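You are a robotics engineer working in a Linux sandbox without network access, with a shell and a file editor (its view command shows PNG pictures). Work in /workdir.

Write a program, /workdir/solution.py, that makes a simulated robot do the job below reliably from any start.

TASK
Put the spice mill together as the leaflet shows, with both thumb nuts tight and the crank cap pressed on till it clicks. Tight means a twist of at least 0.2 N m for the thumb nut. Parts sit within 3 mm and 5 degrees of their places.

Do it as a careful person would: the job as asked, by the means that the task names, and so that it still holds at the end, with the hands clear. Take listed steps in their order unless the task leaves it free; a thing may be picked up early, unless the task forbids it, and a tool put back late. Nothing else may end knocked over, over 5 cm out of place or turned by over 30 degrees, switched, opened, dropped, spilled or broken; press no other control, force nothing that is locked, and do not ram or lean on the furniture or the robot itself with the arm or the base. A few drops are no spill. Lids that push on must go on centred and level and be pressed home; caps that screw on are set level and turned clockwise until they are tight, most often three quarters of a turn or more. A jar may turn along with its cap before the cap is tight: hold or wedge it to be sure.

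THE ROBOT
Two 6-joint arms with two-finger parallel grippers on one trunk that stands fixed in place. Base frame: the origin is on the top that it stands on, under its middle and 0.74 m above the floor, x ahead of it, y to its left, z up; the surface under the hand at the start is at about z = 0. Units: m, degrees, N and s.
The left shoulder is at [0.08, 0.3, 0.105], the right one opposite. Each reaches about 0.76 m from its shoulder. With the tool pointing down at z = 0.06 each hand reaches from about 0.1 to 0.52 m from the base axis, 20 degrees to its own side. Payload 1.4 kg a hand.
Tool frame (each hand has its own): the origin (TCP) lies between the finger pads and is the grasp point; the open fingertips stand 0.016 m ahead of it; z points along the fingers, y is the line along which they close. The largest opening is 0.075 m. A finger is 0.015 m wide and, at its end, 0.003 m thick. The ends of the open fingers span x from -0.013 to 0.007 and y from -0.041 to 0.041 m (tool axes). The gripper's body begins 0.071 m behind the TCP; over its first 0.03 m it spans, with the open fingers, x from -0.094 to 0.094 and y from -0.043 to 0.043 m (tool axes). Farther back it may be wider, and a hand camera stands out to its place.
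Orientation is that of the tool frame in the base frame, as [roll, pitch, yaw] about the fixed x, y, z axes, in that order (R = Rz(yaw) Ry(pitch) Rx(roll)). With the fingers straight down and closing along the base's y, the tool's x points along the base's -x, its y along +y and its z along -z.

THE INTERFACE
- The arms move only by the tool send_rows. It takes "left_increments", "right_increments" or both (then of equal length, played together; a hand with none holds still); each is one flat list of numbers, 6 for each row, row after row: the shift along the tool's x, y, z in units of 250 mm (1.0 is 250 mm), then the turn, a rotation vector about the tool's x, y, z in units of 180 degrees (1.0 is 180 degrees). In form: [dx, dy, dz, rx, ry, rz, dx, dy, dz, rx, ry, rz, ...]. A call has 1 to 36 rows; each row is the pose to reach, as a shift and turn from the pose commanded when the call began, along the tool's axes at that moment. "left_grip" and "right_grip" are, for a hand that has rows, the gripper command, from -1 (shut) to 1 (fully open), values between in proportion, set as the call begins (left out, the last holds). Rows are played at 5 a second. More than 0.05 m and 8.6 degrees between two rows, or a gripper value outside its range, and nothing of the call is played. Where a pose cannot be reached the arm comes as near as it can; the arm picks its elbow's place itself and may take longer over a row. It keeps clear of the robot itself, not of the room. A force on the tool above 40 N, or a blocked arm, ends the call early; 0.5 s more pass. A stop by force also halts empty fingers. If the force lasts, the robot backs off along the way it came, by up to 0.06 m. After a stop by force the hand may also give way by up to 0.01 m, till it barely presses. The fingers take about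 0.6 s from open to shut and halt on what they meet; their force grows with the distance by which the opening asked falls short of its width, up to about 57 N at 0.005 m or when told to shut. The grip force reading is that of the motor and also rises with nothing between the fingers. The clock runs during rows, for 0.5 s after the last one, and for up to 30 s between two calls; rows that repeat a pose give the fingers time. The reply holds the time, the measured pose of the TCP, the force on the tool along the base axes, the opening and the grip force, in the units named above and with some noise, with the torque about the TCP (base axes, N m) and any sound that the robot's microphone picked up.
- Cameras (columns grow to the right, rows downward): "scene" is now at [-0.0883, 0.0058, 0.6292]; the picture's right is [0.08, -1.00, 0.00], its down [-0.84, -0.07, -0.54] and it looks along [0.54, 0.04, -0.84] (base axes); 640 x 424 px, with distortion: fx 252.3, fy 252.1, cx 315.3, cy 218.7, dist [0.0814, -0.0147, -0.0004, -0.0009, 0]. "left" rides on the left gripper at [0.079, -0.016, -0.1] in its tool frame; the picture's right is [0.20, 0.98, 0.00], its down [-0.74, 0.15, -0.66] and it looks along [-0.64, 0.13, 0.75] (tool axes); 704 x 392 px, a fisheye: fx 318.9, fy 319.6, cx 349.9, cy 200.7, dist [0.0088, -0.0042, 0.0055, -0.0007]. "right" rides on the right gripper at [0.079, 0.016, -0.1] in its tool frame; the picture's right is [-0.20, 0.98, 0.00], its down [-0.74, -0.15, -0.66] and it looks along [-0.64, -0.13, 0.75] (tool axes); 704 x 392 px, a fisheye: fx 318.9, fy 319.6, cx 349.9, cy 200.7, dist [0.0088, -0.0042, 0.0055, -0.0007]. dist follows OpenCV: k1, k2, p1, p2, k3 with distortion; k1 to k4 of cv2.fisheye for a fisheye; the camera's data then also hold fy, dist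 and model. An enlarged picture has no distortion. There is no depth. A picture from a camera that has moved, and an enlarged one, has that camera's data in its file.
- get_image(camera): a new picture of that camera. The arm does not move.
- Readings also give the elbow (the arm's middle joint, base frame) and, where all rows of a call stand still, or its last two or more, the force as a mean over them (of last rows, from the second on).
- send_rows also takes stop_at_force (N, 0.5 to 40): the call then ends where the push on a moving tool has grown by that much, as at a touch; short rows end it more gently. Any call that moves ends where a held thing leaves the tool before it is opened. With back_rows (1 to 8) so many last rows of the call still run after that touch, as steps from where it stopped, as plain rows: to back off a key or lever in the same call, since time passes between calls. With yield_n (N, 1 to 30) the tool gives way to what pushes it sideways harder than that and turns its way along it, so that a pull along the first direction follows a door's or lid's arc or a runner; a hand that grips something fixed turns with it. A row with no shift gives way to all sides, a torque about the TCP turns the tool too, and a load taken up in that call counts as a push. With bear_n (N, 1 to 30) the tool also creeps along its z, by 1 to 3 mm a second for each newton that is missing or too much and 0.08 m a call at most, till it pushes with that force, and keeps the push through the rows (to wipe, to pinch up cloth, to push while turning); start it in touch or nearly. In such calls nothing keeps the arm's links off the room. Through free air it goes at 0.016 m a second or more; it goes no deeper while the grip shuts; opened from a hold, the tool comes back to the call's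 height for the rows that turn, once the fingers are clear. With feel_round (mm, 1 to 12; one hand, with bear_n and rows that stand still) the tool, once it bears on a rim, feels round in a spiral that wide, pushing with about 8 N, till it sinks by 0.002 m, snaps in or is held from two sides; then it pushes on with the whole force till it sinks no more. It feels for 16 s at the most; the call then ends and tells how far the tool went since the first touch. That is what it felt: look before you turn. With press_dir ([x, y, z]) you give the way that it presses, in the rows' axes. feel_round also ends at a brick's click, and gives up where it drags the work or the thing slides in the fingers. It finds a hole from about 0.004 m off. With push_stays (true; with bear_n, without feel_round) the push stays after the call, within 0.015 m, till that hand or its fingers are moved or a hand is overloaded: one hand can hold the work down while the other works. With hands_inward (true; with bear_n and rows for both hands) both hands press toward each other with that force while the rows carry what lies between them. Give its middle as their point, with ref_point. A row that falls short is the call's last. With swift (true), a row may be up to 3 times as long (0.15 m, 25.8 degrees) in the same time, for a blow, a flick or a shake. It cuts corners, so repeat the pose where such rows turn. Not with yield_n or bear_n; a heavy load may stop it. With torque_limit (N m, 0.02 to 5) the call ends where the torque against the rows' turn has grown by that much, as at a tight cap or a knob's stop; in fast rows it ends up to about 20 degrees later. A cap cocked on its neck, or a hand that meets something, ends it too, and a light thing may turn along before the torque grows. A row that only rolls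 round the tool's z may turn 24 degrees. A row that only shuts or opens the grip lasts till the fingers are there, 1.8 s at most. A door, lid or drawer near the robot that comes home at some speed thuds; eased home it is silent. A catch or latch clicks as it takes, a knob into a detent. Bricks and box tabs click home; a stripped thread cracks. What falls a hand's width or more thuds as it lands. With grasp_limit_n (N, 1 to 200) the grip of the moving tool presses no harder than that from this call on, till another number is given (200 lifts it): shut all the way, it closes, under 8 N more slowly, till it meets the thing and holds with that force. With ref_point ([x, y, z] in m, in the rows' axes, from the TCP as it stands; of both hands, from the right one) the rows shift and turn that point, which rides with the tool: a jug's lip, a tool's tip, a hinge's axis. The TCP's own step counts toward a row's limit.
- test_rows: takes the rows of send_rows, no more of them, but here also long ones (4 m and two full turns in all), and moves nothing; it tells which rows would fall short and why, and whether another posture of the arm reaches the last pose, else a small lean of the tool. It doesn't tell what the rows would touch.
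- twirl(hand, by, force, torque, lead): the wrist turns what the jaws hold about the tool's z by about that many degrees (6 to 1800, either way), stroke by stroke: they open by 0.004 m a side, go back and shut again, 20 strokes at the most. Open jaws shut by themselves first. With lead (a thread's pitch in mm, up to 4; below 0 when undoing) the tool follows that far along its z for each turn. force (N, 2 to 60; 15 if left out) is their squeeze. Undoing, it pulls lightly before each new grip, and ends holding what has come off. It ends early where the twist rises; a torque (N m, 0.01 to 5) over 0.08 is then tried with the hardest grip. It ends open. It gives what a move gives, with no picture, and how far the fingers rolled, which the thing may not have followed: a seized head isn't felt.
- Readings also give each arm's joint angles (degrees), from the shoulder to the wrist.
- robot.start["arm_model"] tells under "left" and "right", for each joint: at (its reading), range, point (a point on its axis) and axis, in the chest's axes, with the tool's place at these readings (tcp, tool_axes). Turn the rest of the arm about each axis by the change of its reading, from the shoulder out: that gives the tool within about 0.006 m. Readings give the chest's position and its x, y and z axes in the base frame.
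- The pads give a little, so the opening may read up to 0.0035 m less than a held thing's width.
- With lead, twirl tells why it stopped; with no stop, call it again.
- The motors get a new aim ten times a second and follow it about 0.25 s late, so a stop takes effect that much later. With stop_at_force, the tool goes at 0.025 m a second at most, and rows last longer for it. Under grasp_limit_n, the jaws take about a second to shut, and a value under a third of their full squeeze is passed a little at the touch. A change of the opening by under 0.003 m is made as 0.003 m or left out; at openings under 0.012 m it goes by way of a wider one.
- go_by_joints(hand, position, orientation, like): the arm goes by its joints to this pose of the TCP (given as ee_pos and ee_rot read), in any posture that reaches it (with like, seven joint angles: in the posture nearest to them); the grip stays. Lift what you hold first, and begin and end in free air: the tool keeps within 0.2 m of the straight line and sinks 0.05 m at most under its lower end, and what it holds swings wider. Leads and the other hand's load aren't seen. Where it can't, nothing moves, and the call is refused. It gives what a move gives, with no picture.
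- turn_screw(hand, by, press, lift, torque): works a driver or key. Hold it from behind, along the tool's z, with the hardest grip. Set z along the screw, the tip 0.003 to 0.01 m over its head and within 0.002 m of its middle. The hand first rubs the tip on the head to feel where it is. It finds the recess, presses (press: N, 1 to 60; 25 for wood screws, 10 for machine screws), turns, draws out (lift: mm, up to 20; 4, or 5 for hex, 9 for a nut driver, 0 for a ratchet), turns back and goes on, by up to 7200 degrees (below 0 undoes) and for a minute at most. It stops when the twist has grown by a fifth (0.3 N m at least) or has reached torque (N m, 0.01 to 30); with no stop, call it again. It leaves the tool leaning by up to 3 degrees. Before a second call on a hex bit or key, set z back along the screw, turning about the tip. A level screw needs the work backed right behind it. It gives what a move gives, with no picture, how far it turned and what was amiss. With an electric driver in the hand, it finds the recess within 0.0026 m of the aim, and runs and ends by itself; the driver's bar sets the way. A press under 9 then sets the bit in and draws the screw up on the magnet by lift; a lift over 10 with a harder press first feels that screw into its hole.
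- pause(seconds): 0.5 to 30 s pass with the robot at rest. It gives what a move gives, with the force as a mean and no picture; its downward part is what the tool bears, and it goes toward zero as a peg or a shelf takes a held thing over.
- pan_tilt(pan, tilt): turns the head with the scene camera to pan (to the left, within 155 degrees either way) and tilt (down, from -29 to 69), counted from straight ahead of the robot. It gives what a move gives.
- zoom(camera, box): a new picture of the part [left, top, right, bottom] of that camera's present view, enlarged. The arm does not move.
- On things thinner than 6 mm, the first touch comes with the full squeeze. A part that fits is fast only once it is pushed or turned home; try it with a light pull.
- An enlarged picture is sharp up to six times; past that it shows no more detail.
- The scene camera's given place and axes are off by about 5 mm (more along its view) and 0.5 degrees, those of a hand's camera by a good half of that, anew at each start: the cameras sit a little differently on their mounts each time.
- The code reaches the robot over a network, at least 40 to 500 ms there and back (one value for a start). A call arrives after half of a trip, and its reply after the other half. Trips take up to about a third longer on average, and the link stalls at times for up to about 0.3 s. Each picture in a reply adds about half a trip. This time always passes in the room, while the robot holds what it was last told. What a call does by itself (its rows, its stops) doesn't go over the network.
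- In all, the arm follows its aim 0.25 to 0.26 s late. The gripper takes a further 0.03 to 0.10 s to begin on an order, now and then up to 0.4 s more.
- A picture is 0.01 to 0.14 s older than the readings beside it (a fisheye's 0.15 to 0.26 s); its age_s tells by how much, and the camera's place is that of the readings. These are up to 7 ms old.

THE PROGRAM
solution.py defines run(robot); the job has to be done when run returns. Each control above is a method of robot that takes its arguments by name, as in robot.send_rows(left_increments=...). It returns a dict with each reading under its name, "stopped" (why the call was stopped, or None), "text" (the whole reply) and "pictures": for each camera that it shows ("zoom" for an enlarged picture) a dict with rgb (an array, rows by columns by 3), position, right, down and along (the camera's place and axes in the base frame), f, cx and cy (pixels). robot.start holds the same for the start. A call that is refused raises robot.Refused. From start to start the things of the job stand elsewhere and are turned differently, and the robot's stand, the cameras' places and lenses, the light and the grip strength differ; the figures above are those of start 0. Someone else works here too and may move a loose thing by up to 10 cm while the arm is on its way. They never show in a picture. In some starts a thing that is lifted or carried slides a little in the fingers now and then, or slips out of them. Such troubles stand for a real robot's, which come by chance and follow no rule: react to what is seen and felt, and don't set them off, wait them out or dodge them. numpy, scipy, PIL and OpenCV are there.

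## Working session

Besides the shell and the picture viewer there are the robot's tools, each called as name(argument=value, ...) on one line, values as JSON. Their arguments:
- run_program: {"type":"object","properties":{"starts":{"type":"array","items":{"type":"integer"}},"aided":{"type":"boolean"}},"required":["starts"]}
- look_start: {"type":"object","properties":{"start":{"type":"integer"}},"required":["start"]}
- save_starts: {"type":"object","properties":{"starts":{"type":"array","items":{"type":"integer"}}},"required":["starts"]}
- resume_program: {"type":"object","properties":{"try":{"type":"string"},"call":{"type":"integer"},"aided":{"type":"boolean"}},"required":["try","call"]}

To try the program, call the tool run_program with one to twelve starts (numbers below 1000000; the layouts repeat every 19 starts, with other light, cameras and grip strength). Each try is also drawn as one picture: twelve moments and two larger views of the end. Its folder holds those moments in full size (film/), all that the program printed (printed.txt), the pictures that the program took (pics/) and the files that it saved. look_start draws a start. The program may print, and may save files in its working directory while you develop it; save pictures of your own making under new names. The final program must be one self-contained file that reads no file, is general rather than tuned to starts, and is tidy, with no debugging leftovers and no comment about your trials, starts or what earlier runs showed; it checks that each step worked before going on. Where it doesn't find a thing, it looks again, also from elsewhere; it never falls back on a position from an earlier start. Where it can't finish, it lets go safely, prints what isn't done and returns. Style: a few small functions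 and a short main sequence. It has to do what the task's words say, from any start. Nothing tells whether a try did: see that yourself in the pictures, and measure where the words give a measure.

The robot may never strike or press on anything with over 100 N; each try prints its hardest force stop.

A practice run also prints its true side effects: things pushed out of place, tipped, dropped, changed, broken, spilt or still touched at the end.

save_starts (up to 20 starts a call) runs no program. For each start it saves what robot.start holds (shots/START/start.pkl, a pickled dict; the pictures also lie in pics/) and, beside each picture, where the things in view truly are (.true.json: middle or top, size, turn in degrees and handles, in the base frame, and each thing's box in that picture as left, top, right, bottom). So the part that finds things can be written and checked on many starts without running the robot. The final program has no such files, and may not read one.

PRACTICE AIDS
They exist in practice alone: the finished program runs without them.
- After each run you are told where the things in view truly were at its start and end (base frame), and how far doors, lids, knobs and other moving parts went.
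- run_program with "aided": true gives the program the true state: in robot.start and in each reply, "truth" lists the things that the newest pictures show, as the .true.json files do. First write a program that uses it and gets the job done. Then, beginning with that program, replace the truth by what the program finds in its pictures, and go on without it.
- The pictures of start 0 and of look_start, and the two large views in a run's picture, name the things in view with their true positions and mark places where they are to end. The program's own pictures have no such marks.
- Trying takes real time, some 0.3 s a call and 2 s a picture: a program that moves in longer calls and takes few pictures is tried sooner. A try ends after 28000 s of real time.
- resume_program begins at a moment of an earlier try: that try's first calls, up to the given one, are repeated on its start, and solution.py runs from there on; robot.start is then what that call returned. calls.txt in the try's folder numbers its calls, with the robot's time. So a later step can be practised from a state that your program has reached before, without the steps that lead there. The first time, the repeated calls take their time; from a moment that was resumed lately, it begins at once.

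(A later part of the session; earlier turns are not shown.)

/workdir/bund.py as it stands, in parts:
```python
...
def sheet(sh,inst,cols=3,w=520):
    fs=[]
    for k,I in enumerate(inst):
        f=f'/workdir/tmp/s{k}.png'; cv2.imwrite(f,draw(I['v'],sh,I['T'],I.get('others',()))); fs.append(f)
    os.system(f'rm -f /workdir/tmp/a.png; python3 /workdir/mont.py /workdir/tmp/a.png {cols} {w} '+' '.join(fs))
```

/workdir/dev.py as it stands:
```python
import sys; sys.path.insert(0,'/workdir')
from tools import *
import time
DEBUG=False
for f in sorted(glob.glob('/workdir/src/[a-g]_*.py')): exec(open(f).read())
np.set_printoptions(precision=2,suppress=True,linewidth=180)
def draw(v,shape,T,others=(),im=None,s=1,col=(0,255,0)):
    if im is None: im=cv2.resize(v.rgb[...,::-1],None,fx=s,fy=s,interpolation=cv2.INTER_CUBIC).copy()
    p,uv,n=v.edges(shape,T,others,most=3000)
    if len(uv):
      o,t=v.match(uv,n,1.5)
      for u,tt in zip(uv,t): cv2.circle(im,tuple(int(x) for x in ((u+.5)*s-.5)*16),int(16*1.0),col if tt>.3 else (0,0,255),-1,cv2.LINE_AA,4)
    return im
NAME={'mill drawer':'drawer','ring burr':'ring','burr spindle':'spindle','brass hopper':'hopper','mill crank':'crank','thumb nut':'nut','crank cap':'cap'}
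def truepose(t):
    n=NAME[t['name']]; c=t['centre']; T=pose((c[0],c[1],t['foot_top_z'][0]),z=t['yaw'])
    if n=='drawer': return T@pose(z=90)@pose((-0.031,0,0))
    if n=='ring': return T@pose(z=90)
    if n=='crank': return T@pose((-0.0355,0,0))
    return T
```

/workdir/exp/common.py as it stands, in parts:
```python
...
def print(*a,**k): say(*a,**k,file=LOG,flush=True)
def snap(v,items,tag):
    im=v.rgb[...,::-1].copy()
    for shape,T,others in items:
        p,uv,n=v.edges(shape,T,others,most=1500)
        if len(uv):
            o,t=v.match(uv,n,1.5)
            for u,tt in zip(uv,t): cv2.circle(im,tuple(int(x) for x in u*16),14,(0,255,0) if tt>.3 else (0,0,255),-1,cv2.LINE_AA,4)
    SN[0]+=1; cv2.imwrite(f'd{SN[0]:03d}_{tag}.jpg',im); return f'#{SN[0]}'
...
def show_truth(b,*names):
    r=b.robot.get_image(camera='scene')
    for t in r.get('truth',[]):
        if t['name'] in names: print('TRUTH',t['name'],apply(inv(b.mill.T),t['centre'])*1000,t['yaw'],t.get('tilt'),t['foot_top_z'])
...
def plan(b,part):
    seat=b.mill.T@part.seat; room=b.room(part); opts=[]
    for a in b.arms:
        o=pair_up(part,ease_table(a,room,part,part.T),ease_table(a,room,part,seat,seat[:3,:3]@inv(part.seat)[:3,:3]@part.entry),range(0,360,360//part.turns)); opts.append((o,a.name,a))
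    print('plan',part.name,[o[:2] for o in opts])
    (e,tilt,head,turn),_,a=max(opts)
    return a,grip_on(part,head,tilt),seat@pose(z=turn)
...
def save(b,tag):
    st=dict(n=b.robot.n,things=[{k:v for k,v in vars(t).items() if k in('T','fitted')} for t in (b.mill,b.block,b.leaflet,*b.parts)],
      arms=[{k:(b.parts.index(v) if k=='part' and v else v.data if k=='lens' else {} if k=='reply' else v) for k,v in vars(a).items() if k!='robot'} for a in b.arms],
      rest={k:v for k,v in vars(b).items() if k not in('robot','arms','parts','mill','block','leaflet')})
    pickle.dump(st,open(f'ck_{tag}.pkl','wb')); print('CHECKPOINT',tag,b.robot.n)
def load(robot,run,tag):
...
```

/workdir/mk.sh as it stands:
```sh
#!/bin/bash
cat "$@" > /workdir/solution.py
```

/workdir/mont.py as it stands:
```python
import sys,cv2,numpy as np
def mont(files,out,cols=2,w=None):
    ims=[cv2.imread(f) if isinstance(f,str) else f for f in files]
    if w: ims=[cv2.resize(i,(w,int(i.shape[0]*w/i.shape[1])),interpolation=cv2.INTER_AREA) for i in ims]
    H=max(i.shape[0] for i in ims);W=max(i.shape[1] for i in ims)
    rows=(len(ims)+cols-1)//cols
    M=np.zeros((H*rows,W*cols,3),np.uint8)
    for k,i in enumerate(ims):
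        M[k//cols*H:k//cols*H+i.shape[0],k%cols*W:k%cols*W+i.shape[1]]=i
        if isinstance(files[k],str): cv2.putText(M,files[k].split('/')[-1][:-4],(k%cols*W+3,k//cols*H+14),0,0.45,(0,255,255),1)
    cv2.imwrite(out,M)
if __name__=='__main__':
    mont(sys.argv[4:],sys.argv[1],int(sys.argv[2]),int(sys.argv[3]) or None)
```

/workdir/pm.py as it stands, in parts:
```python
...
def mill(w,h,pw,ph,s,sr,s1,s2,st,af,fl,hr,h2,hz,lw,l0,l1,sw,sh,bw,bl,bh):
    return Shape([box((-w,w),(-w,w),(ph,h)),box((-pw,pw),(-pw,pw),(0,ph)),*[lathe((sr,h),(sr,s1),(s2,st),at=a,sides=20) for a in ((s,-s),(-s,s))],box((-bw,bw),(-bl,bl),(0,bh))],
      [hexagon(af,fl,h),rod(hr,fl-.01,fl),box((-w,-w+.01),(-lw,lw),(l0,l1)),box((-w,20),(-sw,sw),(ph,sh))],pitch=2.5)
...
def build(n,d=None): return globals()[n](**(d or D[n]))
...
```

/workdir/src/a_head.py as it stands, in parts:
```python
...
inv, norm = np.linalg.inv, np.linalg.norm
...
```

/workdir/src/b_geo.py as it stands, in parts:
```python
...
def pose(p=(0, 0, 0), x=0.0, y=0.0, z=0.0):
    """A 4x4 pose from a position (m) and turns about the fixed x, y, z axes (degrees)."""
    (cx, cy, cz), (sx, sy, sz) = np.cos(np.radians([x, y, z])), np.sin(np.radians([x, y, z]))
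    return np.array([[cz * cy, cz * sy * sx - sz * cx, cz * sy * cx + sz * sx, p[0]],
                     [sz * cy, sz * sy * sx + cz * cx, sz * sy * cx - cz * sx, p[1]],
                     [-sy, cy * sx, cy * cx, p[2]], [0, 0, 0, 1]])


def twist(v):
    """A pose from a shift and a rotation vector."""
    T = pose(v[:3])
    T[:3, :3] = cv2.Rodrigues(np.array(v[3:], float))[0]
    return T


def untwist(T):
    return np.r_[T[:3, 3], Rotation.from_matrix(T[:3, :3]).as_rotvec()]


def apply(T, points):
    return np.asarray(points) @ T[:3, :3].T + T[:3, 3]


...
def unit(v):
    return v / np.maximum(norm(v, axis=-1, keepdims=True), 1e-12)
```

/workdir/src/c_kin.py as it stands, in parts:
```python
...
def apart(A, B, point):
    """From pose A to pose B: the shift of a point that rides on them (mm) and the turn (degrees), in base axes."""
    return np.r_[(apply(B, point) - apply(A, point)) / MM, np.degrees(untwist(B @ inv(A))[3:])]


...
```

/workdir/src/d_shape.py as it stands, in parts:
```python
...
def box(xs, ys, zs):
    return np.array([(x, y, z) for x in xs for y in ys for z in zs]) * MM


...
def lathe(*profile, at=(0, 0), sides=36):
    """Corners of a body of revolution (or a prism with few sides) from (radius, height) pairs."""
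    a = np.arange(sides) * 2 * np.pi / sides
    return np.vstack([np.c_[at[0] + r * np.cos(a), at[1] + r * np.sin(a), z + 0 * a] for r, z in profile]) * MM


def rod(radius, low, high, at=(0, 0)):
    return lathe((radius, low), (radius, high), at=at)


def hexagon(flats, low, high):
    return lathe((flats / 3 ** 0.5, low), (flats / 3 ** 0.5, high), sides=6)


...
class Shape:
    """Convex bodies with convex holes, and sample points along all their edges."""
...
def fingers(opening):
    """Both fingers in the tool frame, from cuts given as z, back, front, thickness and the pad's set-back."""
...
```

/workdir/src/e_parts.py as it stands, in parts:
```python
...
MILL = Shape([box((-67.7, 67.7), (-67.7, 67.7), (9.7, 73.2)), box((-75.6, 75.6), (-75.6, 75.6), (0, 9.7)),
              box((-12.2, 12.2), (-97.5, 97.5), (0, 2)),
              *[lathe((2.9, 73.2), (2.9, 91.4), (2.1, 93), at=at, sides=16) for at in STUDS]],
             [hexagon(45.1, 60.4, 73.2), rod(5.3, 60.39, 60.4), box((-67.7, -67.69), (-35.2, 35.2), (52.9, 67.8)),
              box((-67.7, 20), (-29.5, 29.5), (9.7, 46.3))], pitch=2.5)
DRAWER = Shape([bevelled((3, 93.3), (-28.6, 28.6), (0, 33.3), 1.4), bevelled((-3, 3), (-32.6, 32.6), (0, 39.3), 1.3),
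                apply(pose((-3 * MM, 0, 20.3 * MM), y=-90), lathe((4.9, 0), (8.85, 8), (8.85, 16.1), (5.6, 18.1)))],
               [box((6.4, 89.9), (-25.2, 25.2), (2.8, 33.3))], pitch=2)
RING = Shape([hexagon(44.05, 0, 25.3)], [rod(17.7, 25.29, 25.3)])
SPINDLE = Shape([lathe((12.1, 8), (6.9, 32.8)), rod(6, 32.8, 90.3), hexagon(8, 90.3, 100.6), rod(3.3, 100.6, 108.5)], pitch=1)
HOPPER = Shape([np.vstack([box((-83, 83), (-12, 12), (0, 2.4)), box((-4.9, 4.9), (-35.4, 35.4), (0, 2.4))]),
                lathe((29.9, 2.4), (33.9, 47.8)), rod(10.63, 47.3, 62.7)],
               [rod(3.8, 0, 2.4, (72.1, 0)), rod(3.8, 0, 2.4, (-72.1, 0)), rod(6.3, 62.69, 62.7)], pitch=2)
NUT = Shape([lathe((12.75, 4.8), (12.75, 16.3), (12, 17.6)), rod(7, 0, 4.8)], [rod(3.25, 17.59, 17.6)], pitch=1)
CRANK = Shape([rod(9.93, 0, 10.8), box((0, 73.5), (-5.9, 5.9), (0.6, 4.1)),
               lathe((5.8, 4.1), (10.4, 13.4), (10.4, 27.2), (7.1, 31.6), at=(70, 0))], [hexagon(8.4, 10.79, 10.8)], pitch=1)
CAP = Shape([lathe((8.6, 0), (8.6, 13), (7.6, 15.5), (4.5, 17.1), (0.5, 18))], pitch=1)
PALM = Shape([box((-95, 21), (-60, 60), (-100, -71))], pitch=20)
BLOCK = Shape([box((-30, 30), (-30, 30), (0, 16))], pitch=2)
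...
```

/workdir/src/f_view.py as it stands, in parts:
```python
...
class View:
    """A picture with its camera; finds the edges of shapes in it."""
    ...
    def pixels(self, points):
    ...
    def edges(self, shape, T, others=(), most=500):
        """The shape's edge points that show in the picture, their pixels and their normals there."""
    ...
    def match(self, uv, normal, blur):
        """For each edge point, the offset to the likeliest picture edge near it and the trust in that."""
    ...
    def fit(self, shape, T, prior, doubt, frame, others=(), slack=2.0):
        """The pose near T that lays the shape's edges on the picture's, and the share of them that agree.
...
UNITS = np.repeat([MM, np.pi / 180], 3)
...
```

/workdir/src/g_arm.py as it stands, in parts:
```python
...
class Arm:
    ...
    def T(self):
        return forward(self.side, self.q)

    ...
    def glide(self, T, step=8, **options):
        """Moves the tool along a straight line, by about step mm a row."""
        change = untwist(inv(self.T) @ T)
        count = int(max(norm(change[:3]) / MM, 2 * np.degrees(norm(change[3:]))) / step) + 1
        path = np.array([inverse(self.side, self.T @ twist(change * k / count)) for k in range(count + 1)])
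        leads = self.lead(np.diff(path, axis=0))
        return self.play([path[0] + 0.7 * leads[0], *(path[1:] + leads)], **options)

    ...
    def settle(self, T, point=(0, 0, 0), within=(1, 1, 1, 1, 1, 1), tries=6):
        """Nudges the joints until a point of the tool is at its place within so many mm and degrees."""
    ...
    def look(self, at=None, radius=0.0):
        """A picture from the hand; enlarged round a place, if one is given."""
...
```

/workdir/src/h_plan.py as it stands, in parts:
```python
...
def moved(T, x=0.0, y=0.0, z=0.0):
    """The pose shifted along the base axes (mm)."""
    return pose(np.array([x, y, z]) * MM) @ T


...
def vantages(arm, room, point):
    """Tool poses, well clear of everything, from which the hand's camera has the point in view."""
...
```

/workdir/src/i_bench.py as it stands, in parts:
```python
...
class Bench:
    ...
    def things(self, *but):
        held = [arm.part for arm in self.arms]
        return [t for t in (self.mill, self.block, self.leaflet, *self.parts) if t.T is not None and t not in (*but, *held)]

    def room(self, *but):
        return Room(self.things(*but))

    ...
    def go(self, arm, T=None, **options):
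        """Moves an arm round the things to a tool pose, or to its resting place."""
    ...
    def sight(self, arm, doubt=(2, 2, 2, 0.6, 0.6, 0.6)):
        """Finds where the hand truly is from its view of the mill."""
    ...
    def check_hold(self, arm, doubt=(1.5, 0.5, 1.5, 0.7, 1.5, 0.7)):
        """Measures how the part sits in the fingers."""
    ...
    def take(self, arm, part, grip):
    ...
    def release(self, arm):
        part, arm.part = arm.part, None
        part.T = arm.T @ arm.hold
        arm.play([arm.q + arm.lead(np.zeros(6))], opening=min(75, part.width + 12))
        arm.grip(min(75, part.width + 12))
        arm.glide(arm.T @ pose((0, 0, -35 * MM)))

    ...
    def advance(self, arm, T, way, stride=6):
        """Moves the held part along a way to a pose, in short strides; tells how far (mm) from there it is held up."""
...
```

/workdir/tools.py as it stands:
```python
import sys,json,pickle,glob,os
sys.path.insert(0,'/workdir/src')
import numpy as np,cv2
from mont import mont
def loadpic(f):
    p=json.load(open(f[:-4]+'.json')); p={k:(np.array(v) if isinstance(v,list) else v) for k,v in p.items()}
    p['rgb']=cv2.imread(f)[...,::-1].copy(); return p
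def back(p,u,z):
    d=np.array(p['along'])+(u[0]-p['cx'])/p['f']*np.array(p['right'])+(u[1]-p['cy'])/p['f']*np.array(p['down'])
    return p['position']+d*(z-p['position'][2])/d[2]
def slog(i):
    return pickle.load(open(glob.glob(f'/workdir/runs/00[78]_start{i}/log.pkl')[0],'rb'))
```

run_program(starts=[3], aided=true)

```text
start 3: the program ran to its end; ended at 334 s after 199 calls; force stops 0; side effects: mill spindle is still touched; picture: runs/024_start3/film.png
truly, at the start (base frame, m): mill drawer middle [0.306, 0.155, 0.02], turned -95.0 degrees; ring burr middle [0.147, 0.193, 0.013], turned -107.0 degrees; burr spindle middle [0.334, 0.295, 0.063], turned -103.0 degrees; brass hopper middle [0.427, -0.169, 0.032], turned 39.0 degrees; mill crank middle [0.198, -0.121, 0.016], turned -44.0 degrees; thumb nut middle [0.211, 0.078, 0.009], turned 63.0 degrees; thumb nut middle [0.42, -0.364, 0.009], turned -179.0 degrees; crank cap middle [0.255, 0.261, 0.009], turned 131.0 degrees; spindle block middle [0.334, 0.295, 0.008], turned -103.0 degrees; leaflet middle [0.578, 0.182, 0.133], turned -97.0 degrees
truly, at the end (base frame, m): mill drawer middle [0.29, -0.019, 0.029], turned -90.0 degrees; ring burr middle [0.325, -0.02, 0.073], turned -150.0 degrees; burr spindle middle [0.326, -0.021, 0.143], turned -152.0 degrees; brass hopper middle [0.427, -0.169, 0.032], turned 39.0 degrees; mill crank middle [0.198, -0.121, 0.016], turned -44.0 degrees; thumb nut middle [0.211, 0.078, 0.009], turned 63.0 degrees; thumb nut middle [0.42, -0.364, 0.009], turned -179.0 degrees; crank cap middle [0.255, 0.261, 0.009], turned 131.0 degrees; leaflet middle [0.578, 0.182, 0.133], turned -97.0 degrees; spindle block middle [0.332,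 0.295, 0.008], turned -103.0 degrees
```

```bash
cd /workdir && R=$(ls -d runs/* | tail -1); echo $R; sed -n '/calib/p;/CHECKPOINT drawer/,$p' $R/log.txt; rm -f tmp/a.png; python3 mont.py tmp/a.png 3 520 $(ls $R/d*spot.jpg | tail -2) $(ls $R/d*.jpg | tail -4)
```

```text
runs/024_start3
calib [-0.28  0.01  0.05 -1.77 -1.04 -0.71 -0.1  -0.16  0.06 -1.75  0.09 -0.45 16.49 -5.2  -0.05] rms 1.1717215171038329
CHECKPOINT drawer 83
plan ring burr [((np.float64(6.038331094006342), 8, 0, 300), 'left'), ((np.float64(4.624013500257124), 32, 120, 300), 'right')]
  spot ring burr 0.72 [-0.33  5.2   0.34 -0.05  0.31 -0.18] #29
  spot ring burr 0.65 [-1.79  0.75  0.08  0.3   0.37  0.27] #30
  hold ring burr 43.5 0.68 [-1.7   0.15 -0.06  0.3  -0.66 -0.05] #31
route margin -1.1728219496215075
  hold ring burr 43.5 0.72 [ 0.09 -0.05 -0.05 -0.03 -0.14  0.06] #32
  sight 0.85 [-1.64 -2.88 -1.7   0.23 -0.38  0.18] #33
  align [-1.26  2.31 -5.43 -0.33  0.8  -0.97]
  hold ring burr 43.5 0.70 [ 0.06 -0.02 -0.06  0.   -0.19  0.05] #34
  sight 0.82 [ 0.21 -1.47 -1.8   0.52 -0.34  0.67] #35
  align [-1.25 -2.03  1.53 -0.41 -0.08 -0.72]
  hold ring burr 43.5 0.69 [ 0.    0.   -0.   -0.05  0.02 -0.03] #36
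  sight 0.85 [ 0.05 -1.63 -1.62  0.41 -0.25  0.6 ] #37
  align [ 0.85 -0.21  1.18  0.15 -0.64  0.4 ]
  hold ring burr 43.5 0.69 [-0.01  0.    0.02  0.   -0.    0.  ] #38
  sight 0.87 [ 0.   -1.78 -1.91  0.42 -0.19  0.06] #39
  align [ 0.41 -0.64  1.2   0.03 -0.54  1.47]
  hold ring burr 43.5 0.70 [ 0.01  0.   -0.02  0.04 -0.    0.02] #40
  sight 0.83 [-0.09 -1.54 -1.46  0.47 -0.34  0.33] #41
  align [-0.57  0.18  1.09  0.12 -0.15  0.07]
   advance 10.9 [-0.12 -0.28 10.67  0.03  0.25  0.03] [ 4.3 -3.2  0.4]
   advance 4.7 [-0.41 -0.55  2.66  0.07  0.38  0.02] [ 4.6 -4.9  1.7]
   advance 0.0 [-0.13 -0.35  2.32 -0.09  0.06 -0.06] [ 4.5 -6.1  3.7]
2.3234126632141265
CHECKPOINT ring 143
plan spindle [((np.float64(9.89895668578333), 24, 105, 300), 'left'), ((np.float64(-1163.3093400271077), 48, 165, 0), 'right')]
  spot spindle 0.74 [-0.7   4.92 -1.54  0.23  0.16  2.17] #42
  spot spindle 0.66 [-1.   -0.04 -0.62  0.15  0.03  0.31] #43
  hold spindle 11.0 0.67 [-1.33 -0.3  -0.36 -0.39 -0.36  0.16] #44
CHECKPOINT spindle_up 153
  hold spindle 11.0 0.67 [ 0.83 -0.22 -0.82 -0.05 -0.18 -0.01] #45
  sight 0.87 [-2.06 -3.56 -0.56  0.56  0.13  0.01] #46
  align [ 6.41  4.6  -4.54 -1.07 -0.2   0.47]
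  hold spindle 11.0 0.66 [ 0.53 -0.14 -0.58 -0.06 -0.28 -0.07] #47
  sight 0.88 [ 1.35 -0.4  -0.64  0.83 -0.12  0.3 ] #48
  align [-2.86 -3.65  1.1  -0.72  0.64 -0.73]
  hold spindle 11.0 0.69 [ 0.54 -0.1  -0.59 -0.04 -0.4  -0.06] #49
  sight 0.89 [ 0.28 -1.49 -0.67  0.87 -0.07  0.78] #50
  align [ 2.19  0.84  0.59  0.39 -0.07 -1.09]
  hold spindle 11.0 0.67 [ 0.33 -0.12 -0.37 -0.01 -0.25 -0.08] #51
  sight 0.87 [-0.19 -1.69 -0.7   0.69 -0.09  0.33] #52
  align [ 1.06 -0.32  0.31  0.36  0.5  -0.9 ]
  hold spindle 11.0 0.68 [ 0.25 -0.05 -0.26 -0.04 -0.19 -0.02] #53
  sight 0.87 [-0.   -1.58 -0.58  0.64 -0.07  0.34] #54
  align [ 0.57 -0.57 -0.36  0.38  0.78 -0.33]
CHECKPOINT spindle_over 195
TRUTH mill drawer [-42.29   2.31  29.  ] -90.0 0 [0.01, 0.049]
TRUTH ring burr [-7.3   1.06 73.  ] -150.0 0 [0.06, 0.086]
TRUTH burr spindle [ -6.31   0.05 143.  ] -152.0 1 [0.088, 0.198]
```

View /workdir/tmp/a.png

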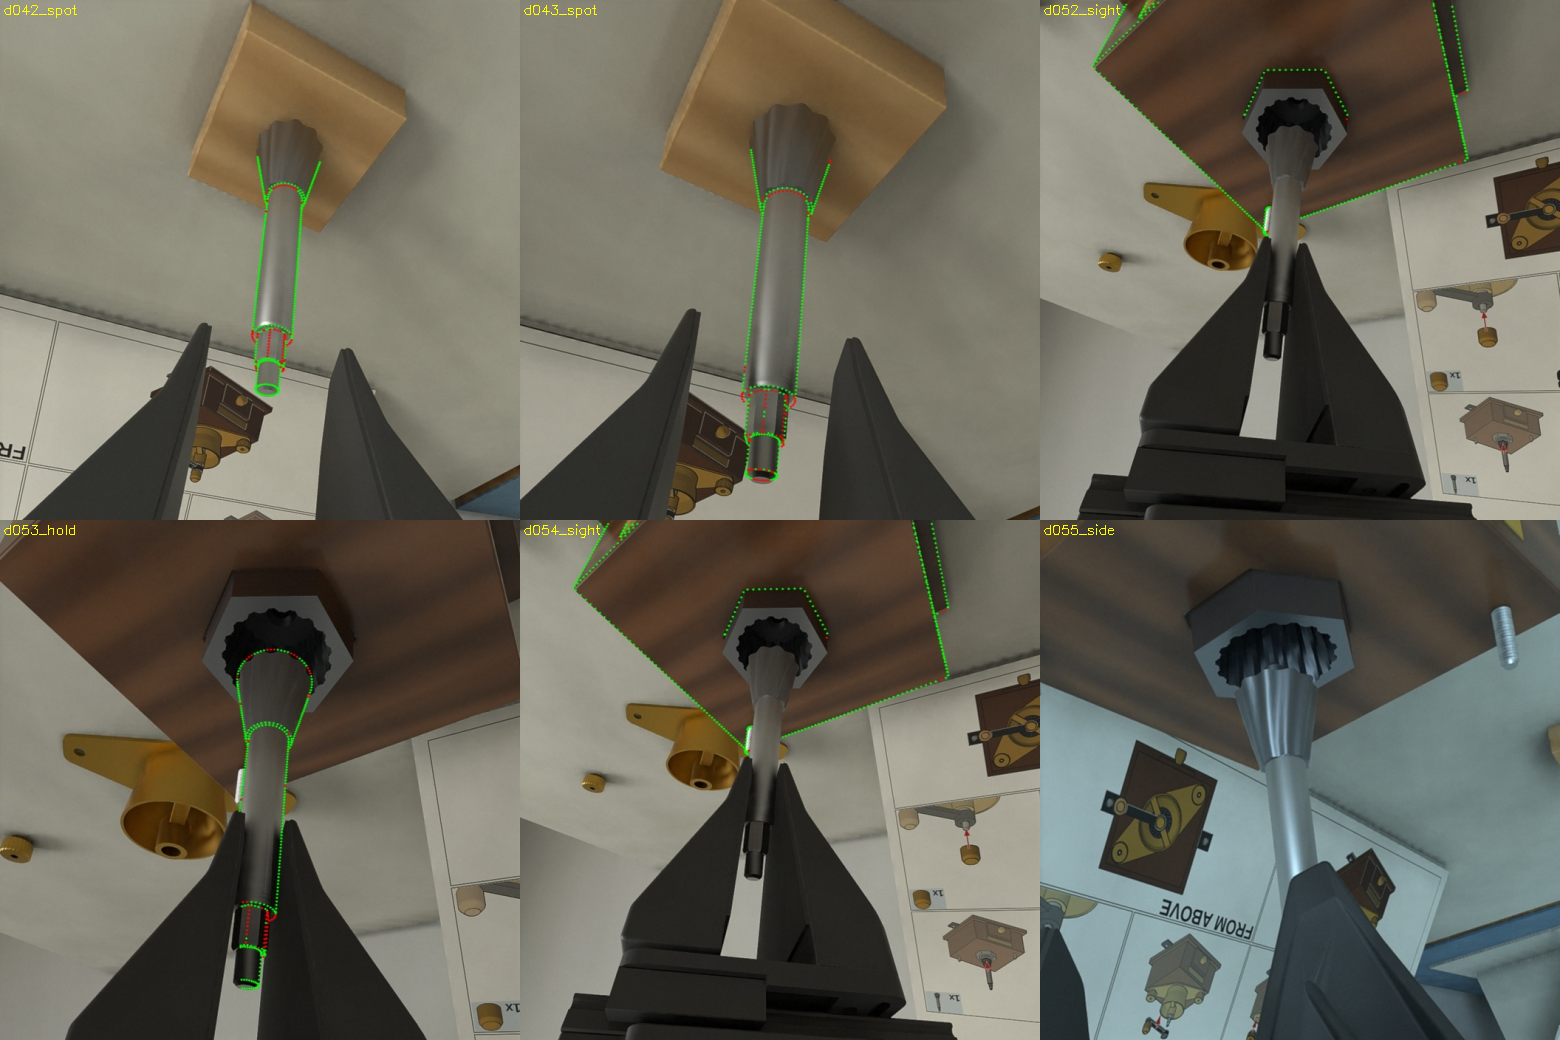

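```bash
cd /workdir && cat > tmp/lag.py <<'E'
import sys; sys.path.insert(0,'/workdir')
from dev import *
rows=[l.split() for f in sys.argv[1:] for l in open(f+'/lag.txt')]
for side in (1,-1):
  for j in range(6):
    for d in (-1,1):
      out=[]
      for kind in ('go','glide','settle'):
        X=np.array([[float(x) for x in r[3:]] for r in rows if r[0]==kind and int(r[1])==side]).reshape(-1,21)
        m=(X[:,6+j]-X[:,j])*d>(0.3 if kind=='settle' else 1); lag=X[m,12+j]-X[m,6+j]
        out.append(f'{kind} n={m.sum():2d} {lag.mean():5.2f}±{lag.std():.2f}' if m.sum() else ' '*20)
      print(side,j,d,*out,sep='  ')
E
python3 tmp/lag.py runs/024_start3 2>/dev/null | head -12; grep settle runs/024_start3/lag.txt | tail -22 | python3 -c "
import sys,numpy as np
np.set_printoptions(precision=2,suppress=True,linewidth=200,floatmode='fixed',sign=' ')
for l in sys.stdin:
    x=np.array(l.split()[3:],float); print(x[6:12]-x[:6],x[12:18]-x[6:12])"
```

```text
1  0  -1  go n= 5 -0.68±0.83  glide n=11 -0.55±0.07  settle n= 1 -0.03±0.00
1  0  1  go n= 8  0.06±0.37  glide n= 2  0.57±0.10  settle n= 3  0.62±0.20
1  1  -1  go n= 5 -0.45±0.41  glide n= 4 -1.33±0.52  settle n= 7 -1.40±0.46
1  1  1  go n= 9  0.87±0.49  glide n= 8  0.86±0.46  settle n= 2  0.37±0.16
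1  2  -1  go n= 9 -0.74±0.49  glide n= 8 -1.36±0.27                      
1  2  1  go n= 5  1.17±0.09  glide n=11  1.22±0.25                      
1  3  -1  go n= 6 -1.58±0.29  glide n=13 -1.63±0.37  settle n= 3 -0.85±0.92
1  3  1  go n= 8  0.61±0.53  glide n= 7  1.26±0.33                      
1  4  -1  go n= 6 -1.03±0.90  glide n= 4 -1.08±0.04  settle n= 5 -1.02±0.10
1  4  1  go n= 8  0.78±0.41  glide n= 1  1.69±0.00  settle n= 6  1.13±0.14
1  5  -1  go n= 6 -0.88±0.55  glide n=12 -0.98±0.20  settle n=29 -0.99±0.30
1  5  1  go n= 8  0.93±0.30  glide n= 3  1.13±0.29  settle n=25  1.03±0.13
[ 0.00  0.00  0.00  0.00 -0.10 -0.40] [ 0.16 -0.43 -0.20 -0.02  0.08 -1.12]
[ 0.10  0.00  0.00  0.00 -0.10 -0.40] [ 0.08 -0.46 -0.16 -1.68  0.10 -1.07]
[-0.10  0.00  0.00  0.00  0.00  0.70] [ 0.21 -0.51 -0.07 -0.17  0.08  0.96]
[ 0.00  0.00  0.00  0.00  0.50  0.90] [ 0.17 -0.45 -0.17 -0.04  1.31  0.88]
[ 0.00  0.00  0.10  0.00  0.50 -1.00] [ 0.10 -0.52 -0.08 -0.22  1.00 -1.00]
[ 0.00  0.00 -0.10  0.00 -0.10  0.30] [ 0.16 -0.47 -0.11 -0.08  0.12  1.25]
[ 0.10  0.00  0.00  0.00  0.00  0.50] [ 0.06 -0.47 -0.11 -0.09  0.03  0.93]
[ 0.00  0.00  0.00  0.00  0.00  0.00] [ 0.11 -0.48 -0.09 -0.09  0.03  1.14]
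[ 0.00  0.00  0.00  0.00  0.00  0.30] [ 0.12 -0.47 -0.09 -0.11  0.04  0.94]
[ 0.00  0.00  0.00  0.10  0.00 -0.50] [ 0.11 -0.47 -0.08 -0.21  0.04 -0.99]
[ 0.00  0.00 -0.10  0.00  0.00 -0.60] [ 0.11 -0.47  0.01 -0.21  0.06 -0.87]
[ 0.00  0.00  0.10 -0.10  0.00  0.30] [ 0.11 -0.44 -0.17 -0.06  0.00  0.93]
[ 0.00  0.00 -0.10  0.10  0.10 -0.10] [ 0.12 -0.43 -0.11 -0.13 -0.08 -1.20]
[ 0.00  0.10  0.00  0.00 -0.10 -0.60] [ 0.18 -0.52 -0.13 -0.12  0.10 -1.11]
[ 0.00 -0.10  0.00  0.00  0.00  0.70] [ 0.14 -0.41 -0.13 -0.12  0.07  0.92]
[ 0.00  0.10  0.00  0.00  0.00 -0.30] [ 0.15 -0.52 -0.15 -0.10  0.06 -1.05]
[ 0.00  0.00 -0.10  0.00  0.00 -0.10] [ 0.14 -0.51 -0.07 -0.10  0.01 -0.96]
[ 0.00  0.00  0.00  0.00  0.00  0.00] [ 0.14 -0.48 -0.15 -0.05 -0.02 -1.25]
[ 0.00 -0.10  0.00  0.00  0.00  0.70] [ 0.15 -0.44 -0.07 -0.16  0.09  1.03]
[ 0.10  0.00  0.00  0.00  0.10 -0.40] [ 0.06 -0.43 -0.14 -0.10 -0.01 -1.18]
[-0.10  0.10  0.00  0.00 -0.10 -0.60] [ 0.21 -0.54 -0.12 -0.10  0.12 -0.89]
[ 0.00  0.00 -0.10  0.00  0.00 -0.20] [ 0.19 -0.52 -0.04 -0.11  0.10 -0.82]
```

```bash
cd /workdir && cat >> exp/common.py <<'E'
def collect(b,part,tag,n=3,radius=None):
    log=[]; holder=next((a for a in b.arms if a.part is part),None)
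    T0=holder.T@holder.hold if holder else part.T
    pt=apply(T0,part.shape.middle); radius=radius or part.shape.radius+.008
    def shot(a):
        if b.sight(a,(3,3,3,1,1,1)):
            v=a.look(pt,radius); snap(v,[(part.shape,T0,())],tag)
            log.append((v.data,v.T,[(x.T,x.opening) for x in b.arms]))
    if holder: shot(holder)
    for a in b.arms:
        if a is holder: continue
        mid=(pt+apply(b.mill.T,(0,0,.07)))/2
        P=[T for T in vantages(a,b.room(),mid) if not holder or (min(norm(apply(T,p)-apply(holder.T,r)) for p in ((0,0,0),(.08,0,-.1),(-.05,0,-.1)) for r in ((0,0,0),(.08,0,-.1),(-.05,0,-.1),(-.04,0,-.2)))>.13 and (T[1,3]-holder.T[1,3])*a.side>.0)]
        done=[]
        for k in range(n):
            if not P: break
            P.sort(key=lambda T:min([norm((T@a.mount)[:3,3]-d) for d in done] or [-T[2,3]])); T=P.pop(); done.append((T@a.mount)[:3,3])
            b.go(a,T); shot(a)
        b.go(a)
    pickle.dump((log,T0,[(t.name,t.T) for t in b.things(part,b.leaflet)]),open(f'views_{tag}.pkl','wb'))
DOWN=np.array([0,0,-1.])
E
cat > exp/e8.py <<'E'
def run(robot):
    b=load(robot,'024','spindle_over'); a=b.arms[0]; part=b.parts[2]; seat=b.mill.T@part.seat@pose(z=300)
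    collect(b,part,'spindle',2)
    a.hold=pose((-.002,0,.002))@a.hold
    b.sight(a); a.glide(moved(seat,z=11)@inv(a.hold),step=4); b.sight(a); a.settle(moved(seat,z=11)@inv(a.hold),a.hold[:3,3],(.4,.4,1.5,1,1,3)); b.sight(a)
    print(apart(seat,a.T@a.hold,(0,0,0)))
    print(b.advance(a,moved(seat,z=-2),DOWN)); b.release(a); b.go(a); show_truth(b,'burr spindle'); save(b,'spindle')
    collect(b,part,'spindle2',2)
    part=b.parts[3]; collect(b,part,'hopper0',2)
    a,grip,seat=plan(b,part); b.take(a,part,grip); save(b,'hopper_up')
    b.go(a,moved(seat,z=100)@inv(a.hold)); b.check_hold(a); b.sight(a)
    a.glide(moved(seat,z=50)@inv(a.hold)); b.check_hold(a); b.sight(a); save(b,'hopper_over'); snap(a.look(),[],'full')
    collect(b,part,'hopper',2)
E
./mk.sh src/[a-i]_*.py exp/common.py exp/e8.py
```

```text
(no output)
```

resume_program(try="024_start3", call=195, aided=true)

```text
start 3: the program ran to its end; ended at 476 s after 78 calls; force stops 0; side effects: mill hopper is still touched; picture: runs/025_start3/film.png
truly, at the start (base frame, m): mill drawer middle [0.306, 0.155, 0.02], turned -95.0 degrees; ring burr middle [0.147, 0.193, 0.013], turned -107.0 degrees; burr spindle middle [0.334, 0.295, 0.063], turned -103.0 degrees; brass hopper middle [0.427, -0.169, 0.032], turned 39.0 degrees; mill crank middle [0.198, -0.121, 0.016], turned -44.0 degrees; thumb nut middle [0.211, 0.078, 0.009], turned 63.0 degrees; thumb nut middle [0.42, -0.364, 0.009], turned -179.0 degrees; crank cap middle [0.255, 0.261, 0.009], turned 131.0 degrees; spindle block middle [0.334, 0.295, 0.008], turned -103.0 degrees; leaflet middle [0.578, 0.182, 0.133], turned -97.0 degrees
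truly, at the end (base frame, m): mill drawer middle [0.29, -0.019, 0.029], turned -90.0 degrees; ring burr middle [0.324, -0.02, 0.073], turned -150.0 degrees; burr spindle middle [0.325, -0.02, 0.107], turned -152.0 degrees; brass hopper middle [0.324, -0.024, 0.149], turned 134.0 degrees; mill crank middle [0.198, -0.121, 0.016], turned -44.0 degrees; thumb nut middle [0.211, 0.078, 0.009], turned 63.0 degrees; thumb nut middle [0.42, -0.364, 0.009], turned -179.0 degrees; crank cap middle [0.255, 0.261, 0.009], turned 131.0 degrees; leaflet middle [0.578, 0.182, 0.133], turned -97.0 degrees; spindle block middle [0.332, 0.295, 0.008], turned -103.0 degrees
```

```bash
cd /workdir && R=$(ls -d runs/* | tail -1); echo $R; cat $R/log.txt; rm -f tmp/a.png; python3 mont.py tmp/a.png 4 400 $(ls $R/d*.jpg | tail -14 | head -12)
```

```text
runs/025_start3
  sight 0.88 [-0.05 -1.47 -0.6   0.66  0.02  0.42] #1
  sight 0.78 [-0.42  0.29  1.18  0.08 -0.27 -0.06] #3
  sight 0.79 [-2.61  1.96  0.18 -0.08 -0.51 -0.08] #5
  sight 0.88 [-0.39 -1.25 -0.41  0.77  0.03  0.25] #7
  sight 0.83 [-0.21 -0.94 -1.28  0.43 -0.32  0.37] #8
  sight 0.84 [-0.37 -1.84 -1.61  0.75 -0.31  0.76] #9
[-0.58  0.31 10.23  0.17 -0.13  4.65]
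   advance 6.2 [-2.24 -0.82  9.8  -0.12 -0.05 -0.07] [ 3.2 -4.3  6. ]
   advance 3.8 [-0.49 -1.21  7.53 -0.18 -0.26 -0.34] [-0.6 -1.   2.2]
7.533060313628957
TRUTH burr spindle [ -7.3    1.06 107.  ] -152.0 0 [0.052, 0.162]
CHECKPOINT spindle 221
  sight 0.85 [-1.03 -1.13  0.23  0.35 -0.21  0.55] #10
  sight 0.78 [-1.33 -0.12  1.49  0.09 -0.29 -0.27] #12
  sight 0.85 [-1.36  0.52  0.25 -0.17 -0.43 -0.  ] #14
  sight 0.75 [-3.03  1.85 -2.41 -0.31 -0.89 -0.38] #16
  sight 0.82 [-0.54 -0.9  -0.54  0.29 -0.16  0.41] #18
  sight 0.83 [-1.08  0.14  0.42  0.2  -0.28  0.28] #20
  sight 0.79 [ 0.87  0.36  1.56 -0.01 -0.25  0.18] #22
  sight 0.82 [-1.41  0.9   0.06 -0.3  -0.67 -0.31] #24
plan hopper [((np.float64(-1.3480808138110607), 48, 315, 0), 'left'), ((np.float64(4.21439013423484), 24, 270, 180), 'right')]
  spot hopper 0.86 [-1.09  4.21 -0.93  0.07  0.79  0.59] #26
  spot hopper 0.85 [-0.29  0.6  -0.08 -0.05  0.04 -0.42] #27
  hold hopper 20.3 0.83 [-0.28 -0.02  0.47 -0.17 -0.03  0.01] #28
CHECKPOINT hopper_up 257
  hold hopper 20.3 0.82 [-0.11 -0.04  0.1  -0.    0.07 -0.01] #29
  sight 0.75 [-3.46  3.17 -1.41  0.13 -0.16  0.51] #30
  hold hopper 20.3 0.83 [ 0.02  0.01 -0.02  0.01 -0.03 -0.  ] #31
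  sight 0.83 [-0.14  3.57 -1.31 -0.22 -0.49 -0.03] #32
CHECKPOINT hopper_over 263
  sight 0.84 [-0.18  3.45 -1.33 -0.23 -0.5  -0.05] #34
  sight 0.77 [-1.38 -1.73 -0.25  0.37 -0.27  0.46] #36
  sight 0.67 [-2.02 -0.43  0.81 -0.16 -0.51  0.13] #38
```

View /workdir/tmp/a.png

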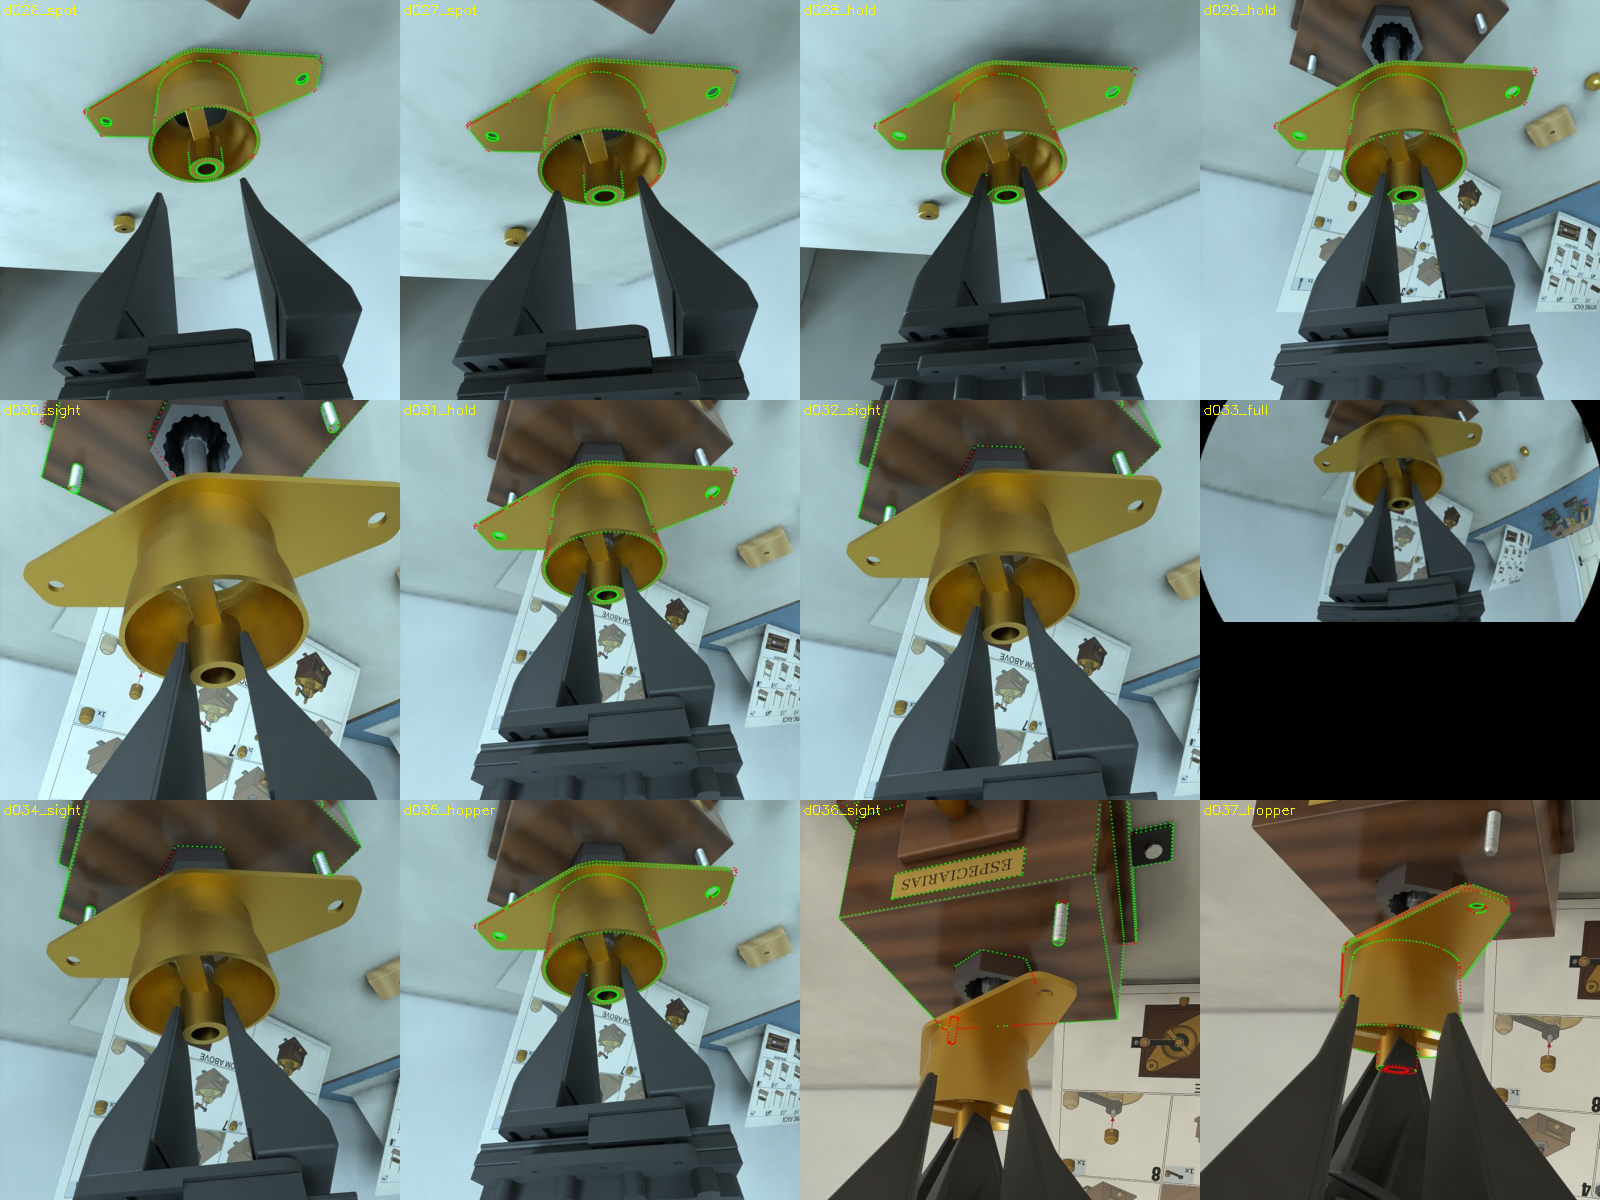

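```bash
cd /workdir && cat >> bund.py <<'E'
SH={'mill':MILL,'block':BLOCK,'drawer':DRAWER,'ring burr':RING,'spindle':SPINDLE,'hopper':HOPPER,'thumb nut':NUT,'crank':CRANK,'crank cap':CAP}
def group(run,tag):
    log,T,others=pickle.load(open(glob.glob(f'/workdir/runs/{run}*/views_{tag}.pkl')[0],'rb'))
    V=[View(d,C,[x for H,o in hands for x in ((fingers(round(o)),H),(PALM,H))]) for d,C,hands in log]
    return dict(V=V,T=T,T0=T,others=[(SH[n],S) for n,S in others if norm(S[:2,3]-T[:2,3])<.15],C=[np.zeros(6) for v in V],cam=[v.T for v in V])
def multi(build,D,G,iters=8,fixed=(),blurs=(8,6,4,3,2,1.5),sd=1.0,doubt=(5,5,5,2,2,3),camsd=(.4,.4,.4,.1,.1,.1)):
    """common pose per group, small per view freedom"""
    keys=[k for k in D if k not in fixed]; nk=len(keys)
    for it in range(iters):
        sh=build(**D); alt=[build(**{**D,k:D[k]+0.02}) for k in keys]
        trees=[cKDTree(np.c_[s.edges[:,:3],0.003*abs(s.edges[:,3:6])]) for s in alt]
        N=nk+sum(6+6*len(g['V']) for g in G); H=np.zeros((N,N)); gr=np.zeros(N); H[:nk,:nk]=np.eye(nk)/(sd if it>1 else .01)**2; at=nk; Q=[]
        for g in G:
            sl=np.arange(at,at+6); at+=6; w0=1/(np.array(doubt)*UNITS+1e-7)**2; H[sl,sl]+=w0; gr[sl]-=w0*untwist(inv(g['T0'])@g['T'])
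            for v,c in zip(g['V'],g['C']):
                sc=np.arange(at,at+6); at+=6; w0=1/(np.array(camsd)*UNITS)**2; H[sc,sc]+=w0; gr[sc]-=w0*c
                T=g['T']@twist(c); p,uv,nr=v.edges(sh,T,g['others'],most=5000)
                if len(p)<20: continue
                al=sh.edges[cKDTree(sh.edges[:,:3]).query(p)[1],3:6]
                b=blurs[min(it,len(blurs)-1)]; o,t=v.match(uv,nr,b); Q.append(t.mean())
                Jp=np.array([((v.pixels(apply(T@twist(d*1e-5),p))-uv)*nr).sum(1) for d in np.eye(6)]).T/1e-5
                J=np.zeros((len(p),N)); J[:,sl]=Jp; J[:,sc]=Jp
                for k,(a,tr) in enumerate(zip(alt,trees)):
                    d,i=tr.query(np.c_[p,0.003*abs(al)]); dp=a.edges[i,:3]-p; dp-=al*(dp*al).sum(1,keepdims=True); dp[norm(dp,axis=1)>6e-5]=0
                    J[:,k]=((v.pixels(apply(T,p+dp))-uv)*nr).sum(1)/0.02
                w=t/(1+(o/b)**2)*min(1,100/len(p))/(0.5*b)**2; H+=J.T@(J*w[:,None]); gr+=J.T@(w*o)
        x=np.linalg.solve(H,gr)
        for k,s in zip(keys,x): D[k]=round(float(D[k]+np.clip(s,-1,1)),3)
        at=nk
        for g in G:
            g['T']=g['T']@twist(x[at:at+6]); at+=6
            for c in g['C']: c+=x[at:at+6]; at+=6
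    print('q',np.round(Q,2),{k:round(x,2) for k,x in D.items()})
    sh=build(**D)
    for g in G:
        print(' group shift',apart(g['T0'],g['T'],(0,0,0)),'z',round(g['T'][2,3]*1000,1))
        for v,c in zip(g['V'],g['C']):
            T,q=v.fit(sh,g['T'],g['T'],(9,9,9,1,1,1),g['T'],g['others'],slack=.3); ray=unit(apply(g['T'],sh.middle)-v.eye)
            print('    single view depth bias %.2f  q %.2f'%(apart(g['T'],T,sh.middle)[:3]@ray,q),c/UNITS)
    return sh
def sheetg(sh,G,cols=4,w=400):
    sheet(sh,[dict(v=v,T=g['T']@twist(c),others=g['others']) for g in G for v,c in zip(g['V'],g['C'])],cols,w)
E
cat > tmp/b3.py <<'E'
import sys; sys.path.insert(0,'/workdir')
from bund import *
def spindle(cr,c0,ct,ctr,sr,sh,af,hh,tr,th,t2): return Shape([lathe((cr,c0),(ctr,ct)),rod(sr,ct,sh),hexagon(af,sh,hh),lathe((tr,hh),(tr,th-1),(t2,th))],pitch=1)
D=dict(cr=12.1,c0=8,ct=32.8,ctr=6.9,sr=6,sh=90.3,af=8,hh=100.6,tr=3.3,th=109,t2=2.5)
G=[group('025','spindle'),group('025','spindle2')]
sh=multi(spindle,D,G,12,fixed=('c0',),doubt=(5,5,5,2,2,10)); sheetg(sh,G)
def hopper(s,el,ew,ml,mw,ft,hr,c0,c1,ch,ur,u1,br):
    return Shape([np.vstack([box((-el,el),(-ew,ew),(0,ft)),box((-ml,ml),(-mw,mw),(0,ft))]),lathe((c0,ft),(c1,ch)),rod(ur,ch-.5,u1)],
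       [rod(hr,0,ft,(s,0)),rod(hr,0,ft,(-s,0)),rod(br,u1-.01,u1)],pitch=2)
D={"s": 72.206, "el": 82.948, "ew": 12.042, "ml": 4.92, "mw": 35.417, "ft": 2.366, "hr": 3.768, "c0": 29.861, "c1": 33.876, "ch": 47.776, "ur": 10.634, "u1": 62.695, "br": 6.314}
multi(hopper,D,[group('025','hopper0'),group('025','hopper')],10)
E
python3 tmp/b3.py
```

```text
q [0.79 0.74 0.56 0.43 0.44 0.4  0.44] {'cr': 12.41, 'c0': 8, 'ct': 32.06, 'ctr': 7.04, 'sr': 6.04, 'sh': 90.1, 'af': 8.15, 'hh': 100.83, 'tr': 3.28, 'th': 108.45, 't2': 2.25}
 group shift [ 0.77 -0.53 -1.93  0.7   1.27 24.94] z 88.0
    single view depth bias -0.21  q 0.79 [0.05 0.22 0.2  0.01 0.   0.  ]
    single view depth bias -0.46  q 0.75 [-0.02  0.37 -0.19 -0.03 -0.01 -0.  ]
    single view depth bias -1.07  q 0.75 [-0.03 -0.58 -0.02  0.01  0.01  0.  ]
 group shift [ 0.68  0.8   0.49  0.05  0.39 24.48] z 58.2
    single view depth bias 0.51  q 0.45 [ 0.04  0.02  0.02 -0.01  0.04  0.  ]
    single view depth bias 2.34  q 0.46 [ 0.07  0.22  0.1  -0.11 -0.08 -0.01]
    single view depth bias 0.54  q 0.41 [-0.04 -0.22  0.08  0.12  0.06  0.  ]
    single view depth bias 0.88  q 0.44 [-0.08 -0.03 -0.2   0.   -0.02 -0.  ]
q [0.4  0.54 0.82 0.41 0.85 0.83 0.84] {'s': 72.07, 'el': 82.95, 'ew': 11.91, 'ml': 5.0, 'mw': 35.36, 'ft': 2.95, 'hr': 3.88, 'c0': 29.85, 'c1': 33.89, 'ch': 48.14, 'ur': 10.53, 'u1': 63.14, 'br': 6.17}
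 group shift [ 1.55  3.87 -0.73  0.23  0.05  0.05] z -0.7
    single view depth bias -0.71  q 0.58 [-0.56 -0.4   0.09  0.04 -0.07 -0.01]
    single view depth bias -1.32  q 0.56 [ 0.34  0.34  0.35 -0.1   0.07  0.03]
    single view depth bias 0.85  q 0.82 [ 0.78  0.39  0.21 -0.03  0.05 -0.02]
    single view depth bias 1.03  q 0.48 [-0.54 -0.32 -0.66  0.09 -0.05 -0.  ]
 group shift [-0.23 -0.33 -0.46 -0.11 -0.03 -0.11] z 116.6
    single view depth bias 0.10  q 0.84 [-0.02 -0.16  0.07 -0.02 -0.04  0.05]
    single view depth bias -0.06  q 0.83 [-0.26  0.38  0.11 -0.02 -0.08 -0.04]
    single view depth bias -0.33  q 0.84 [ 0.28 -0.22 -0.18  0.03  0.11 -0.01]
```

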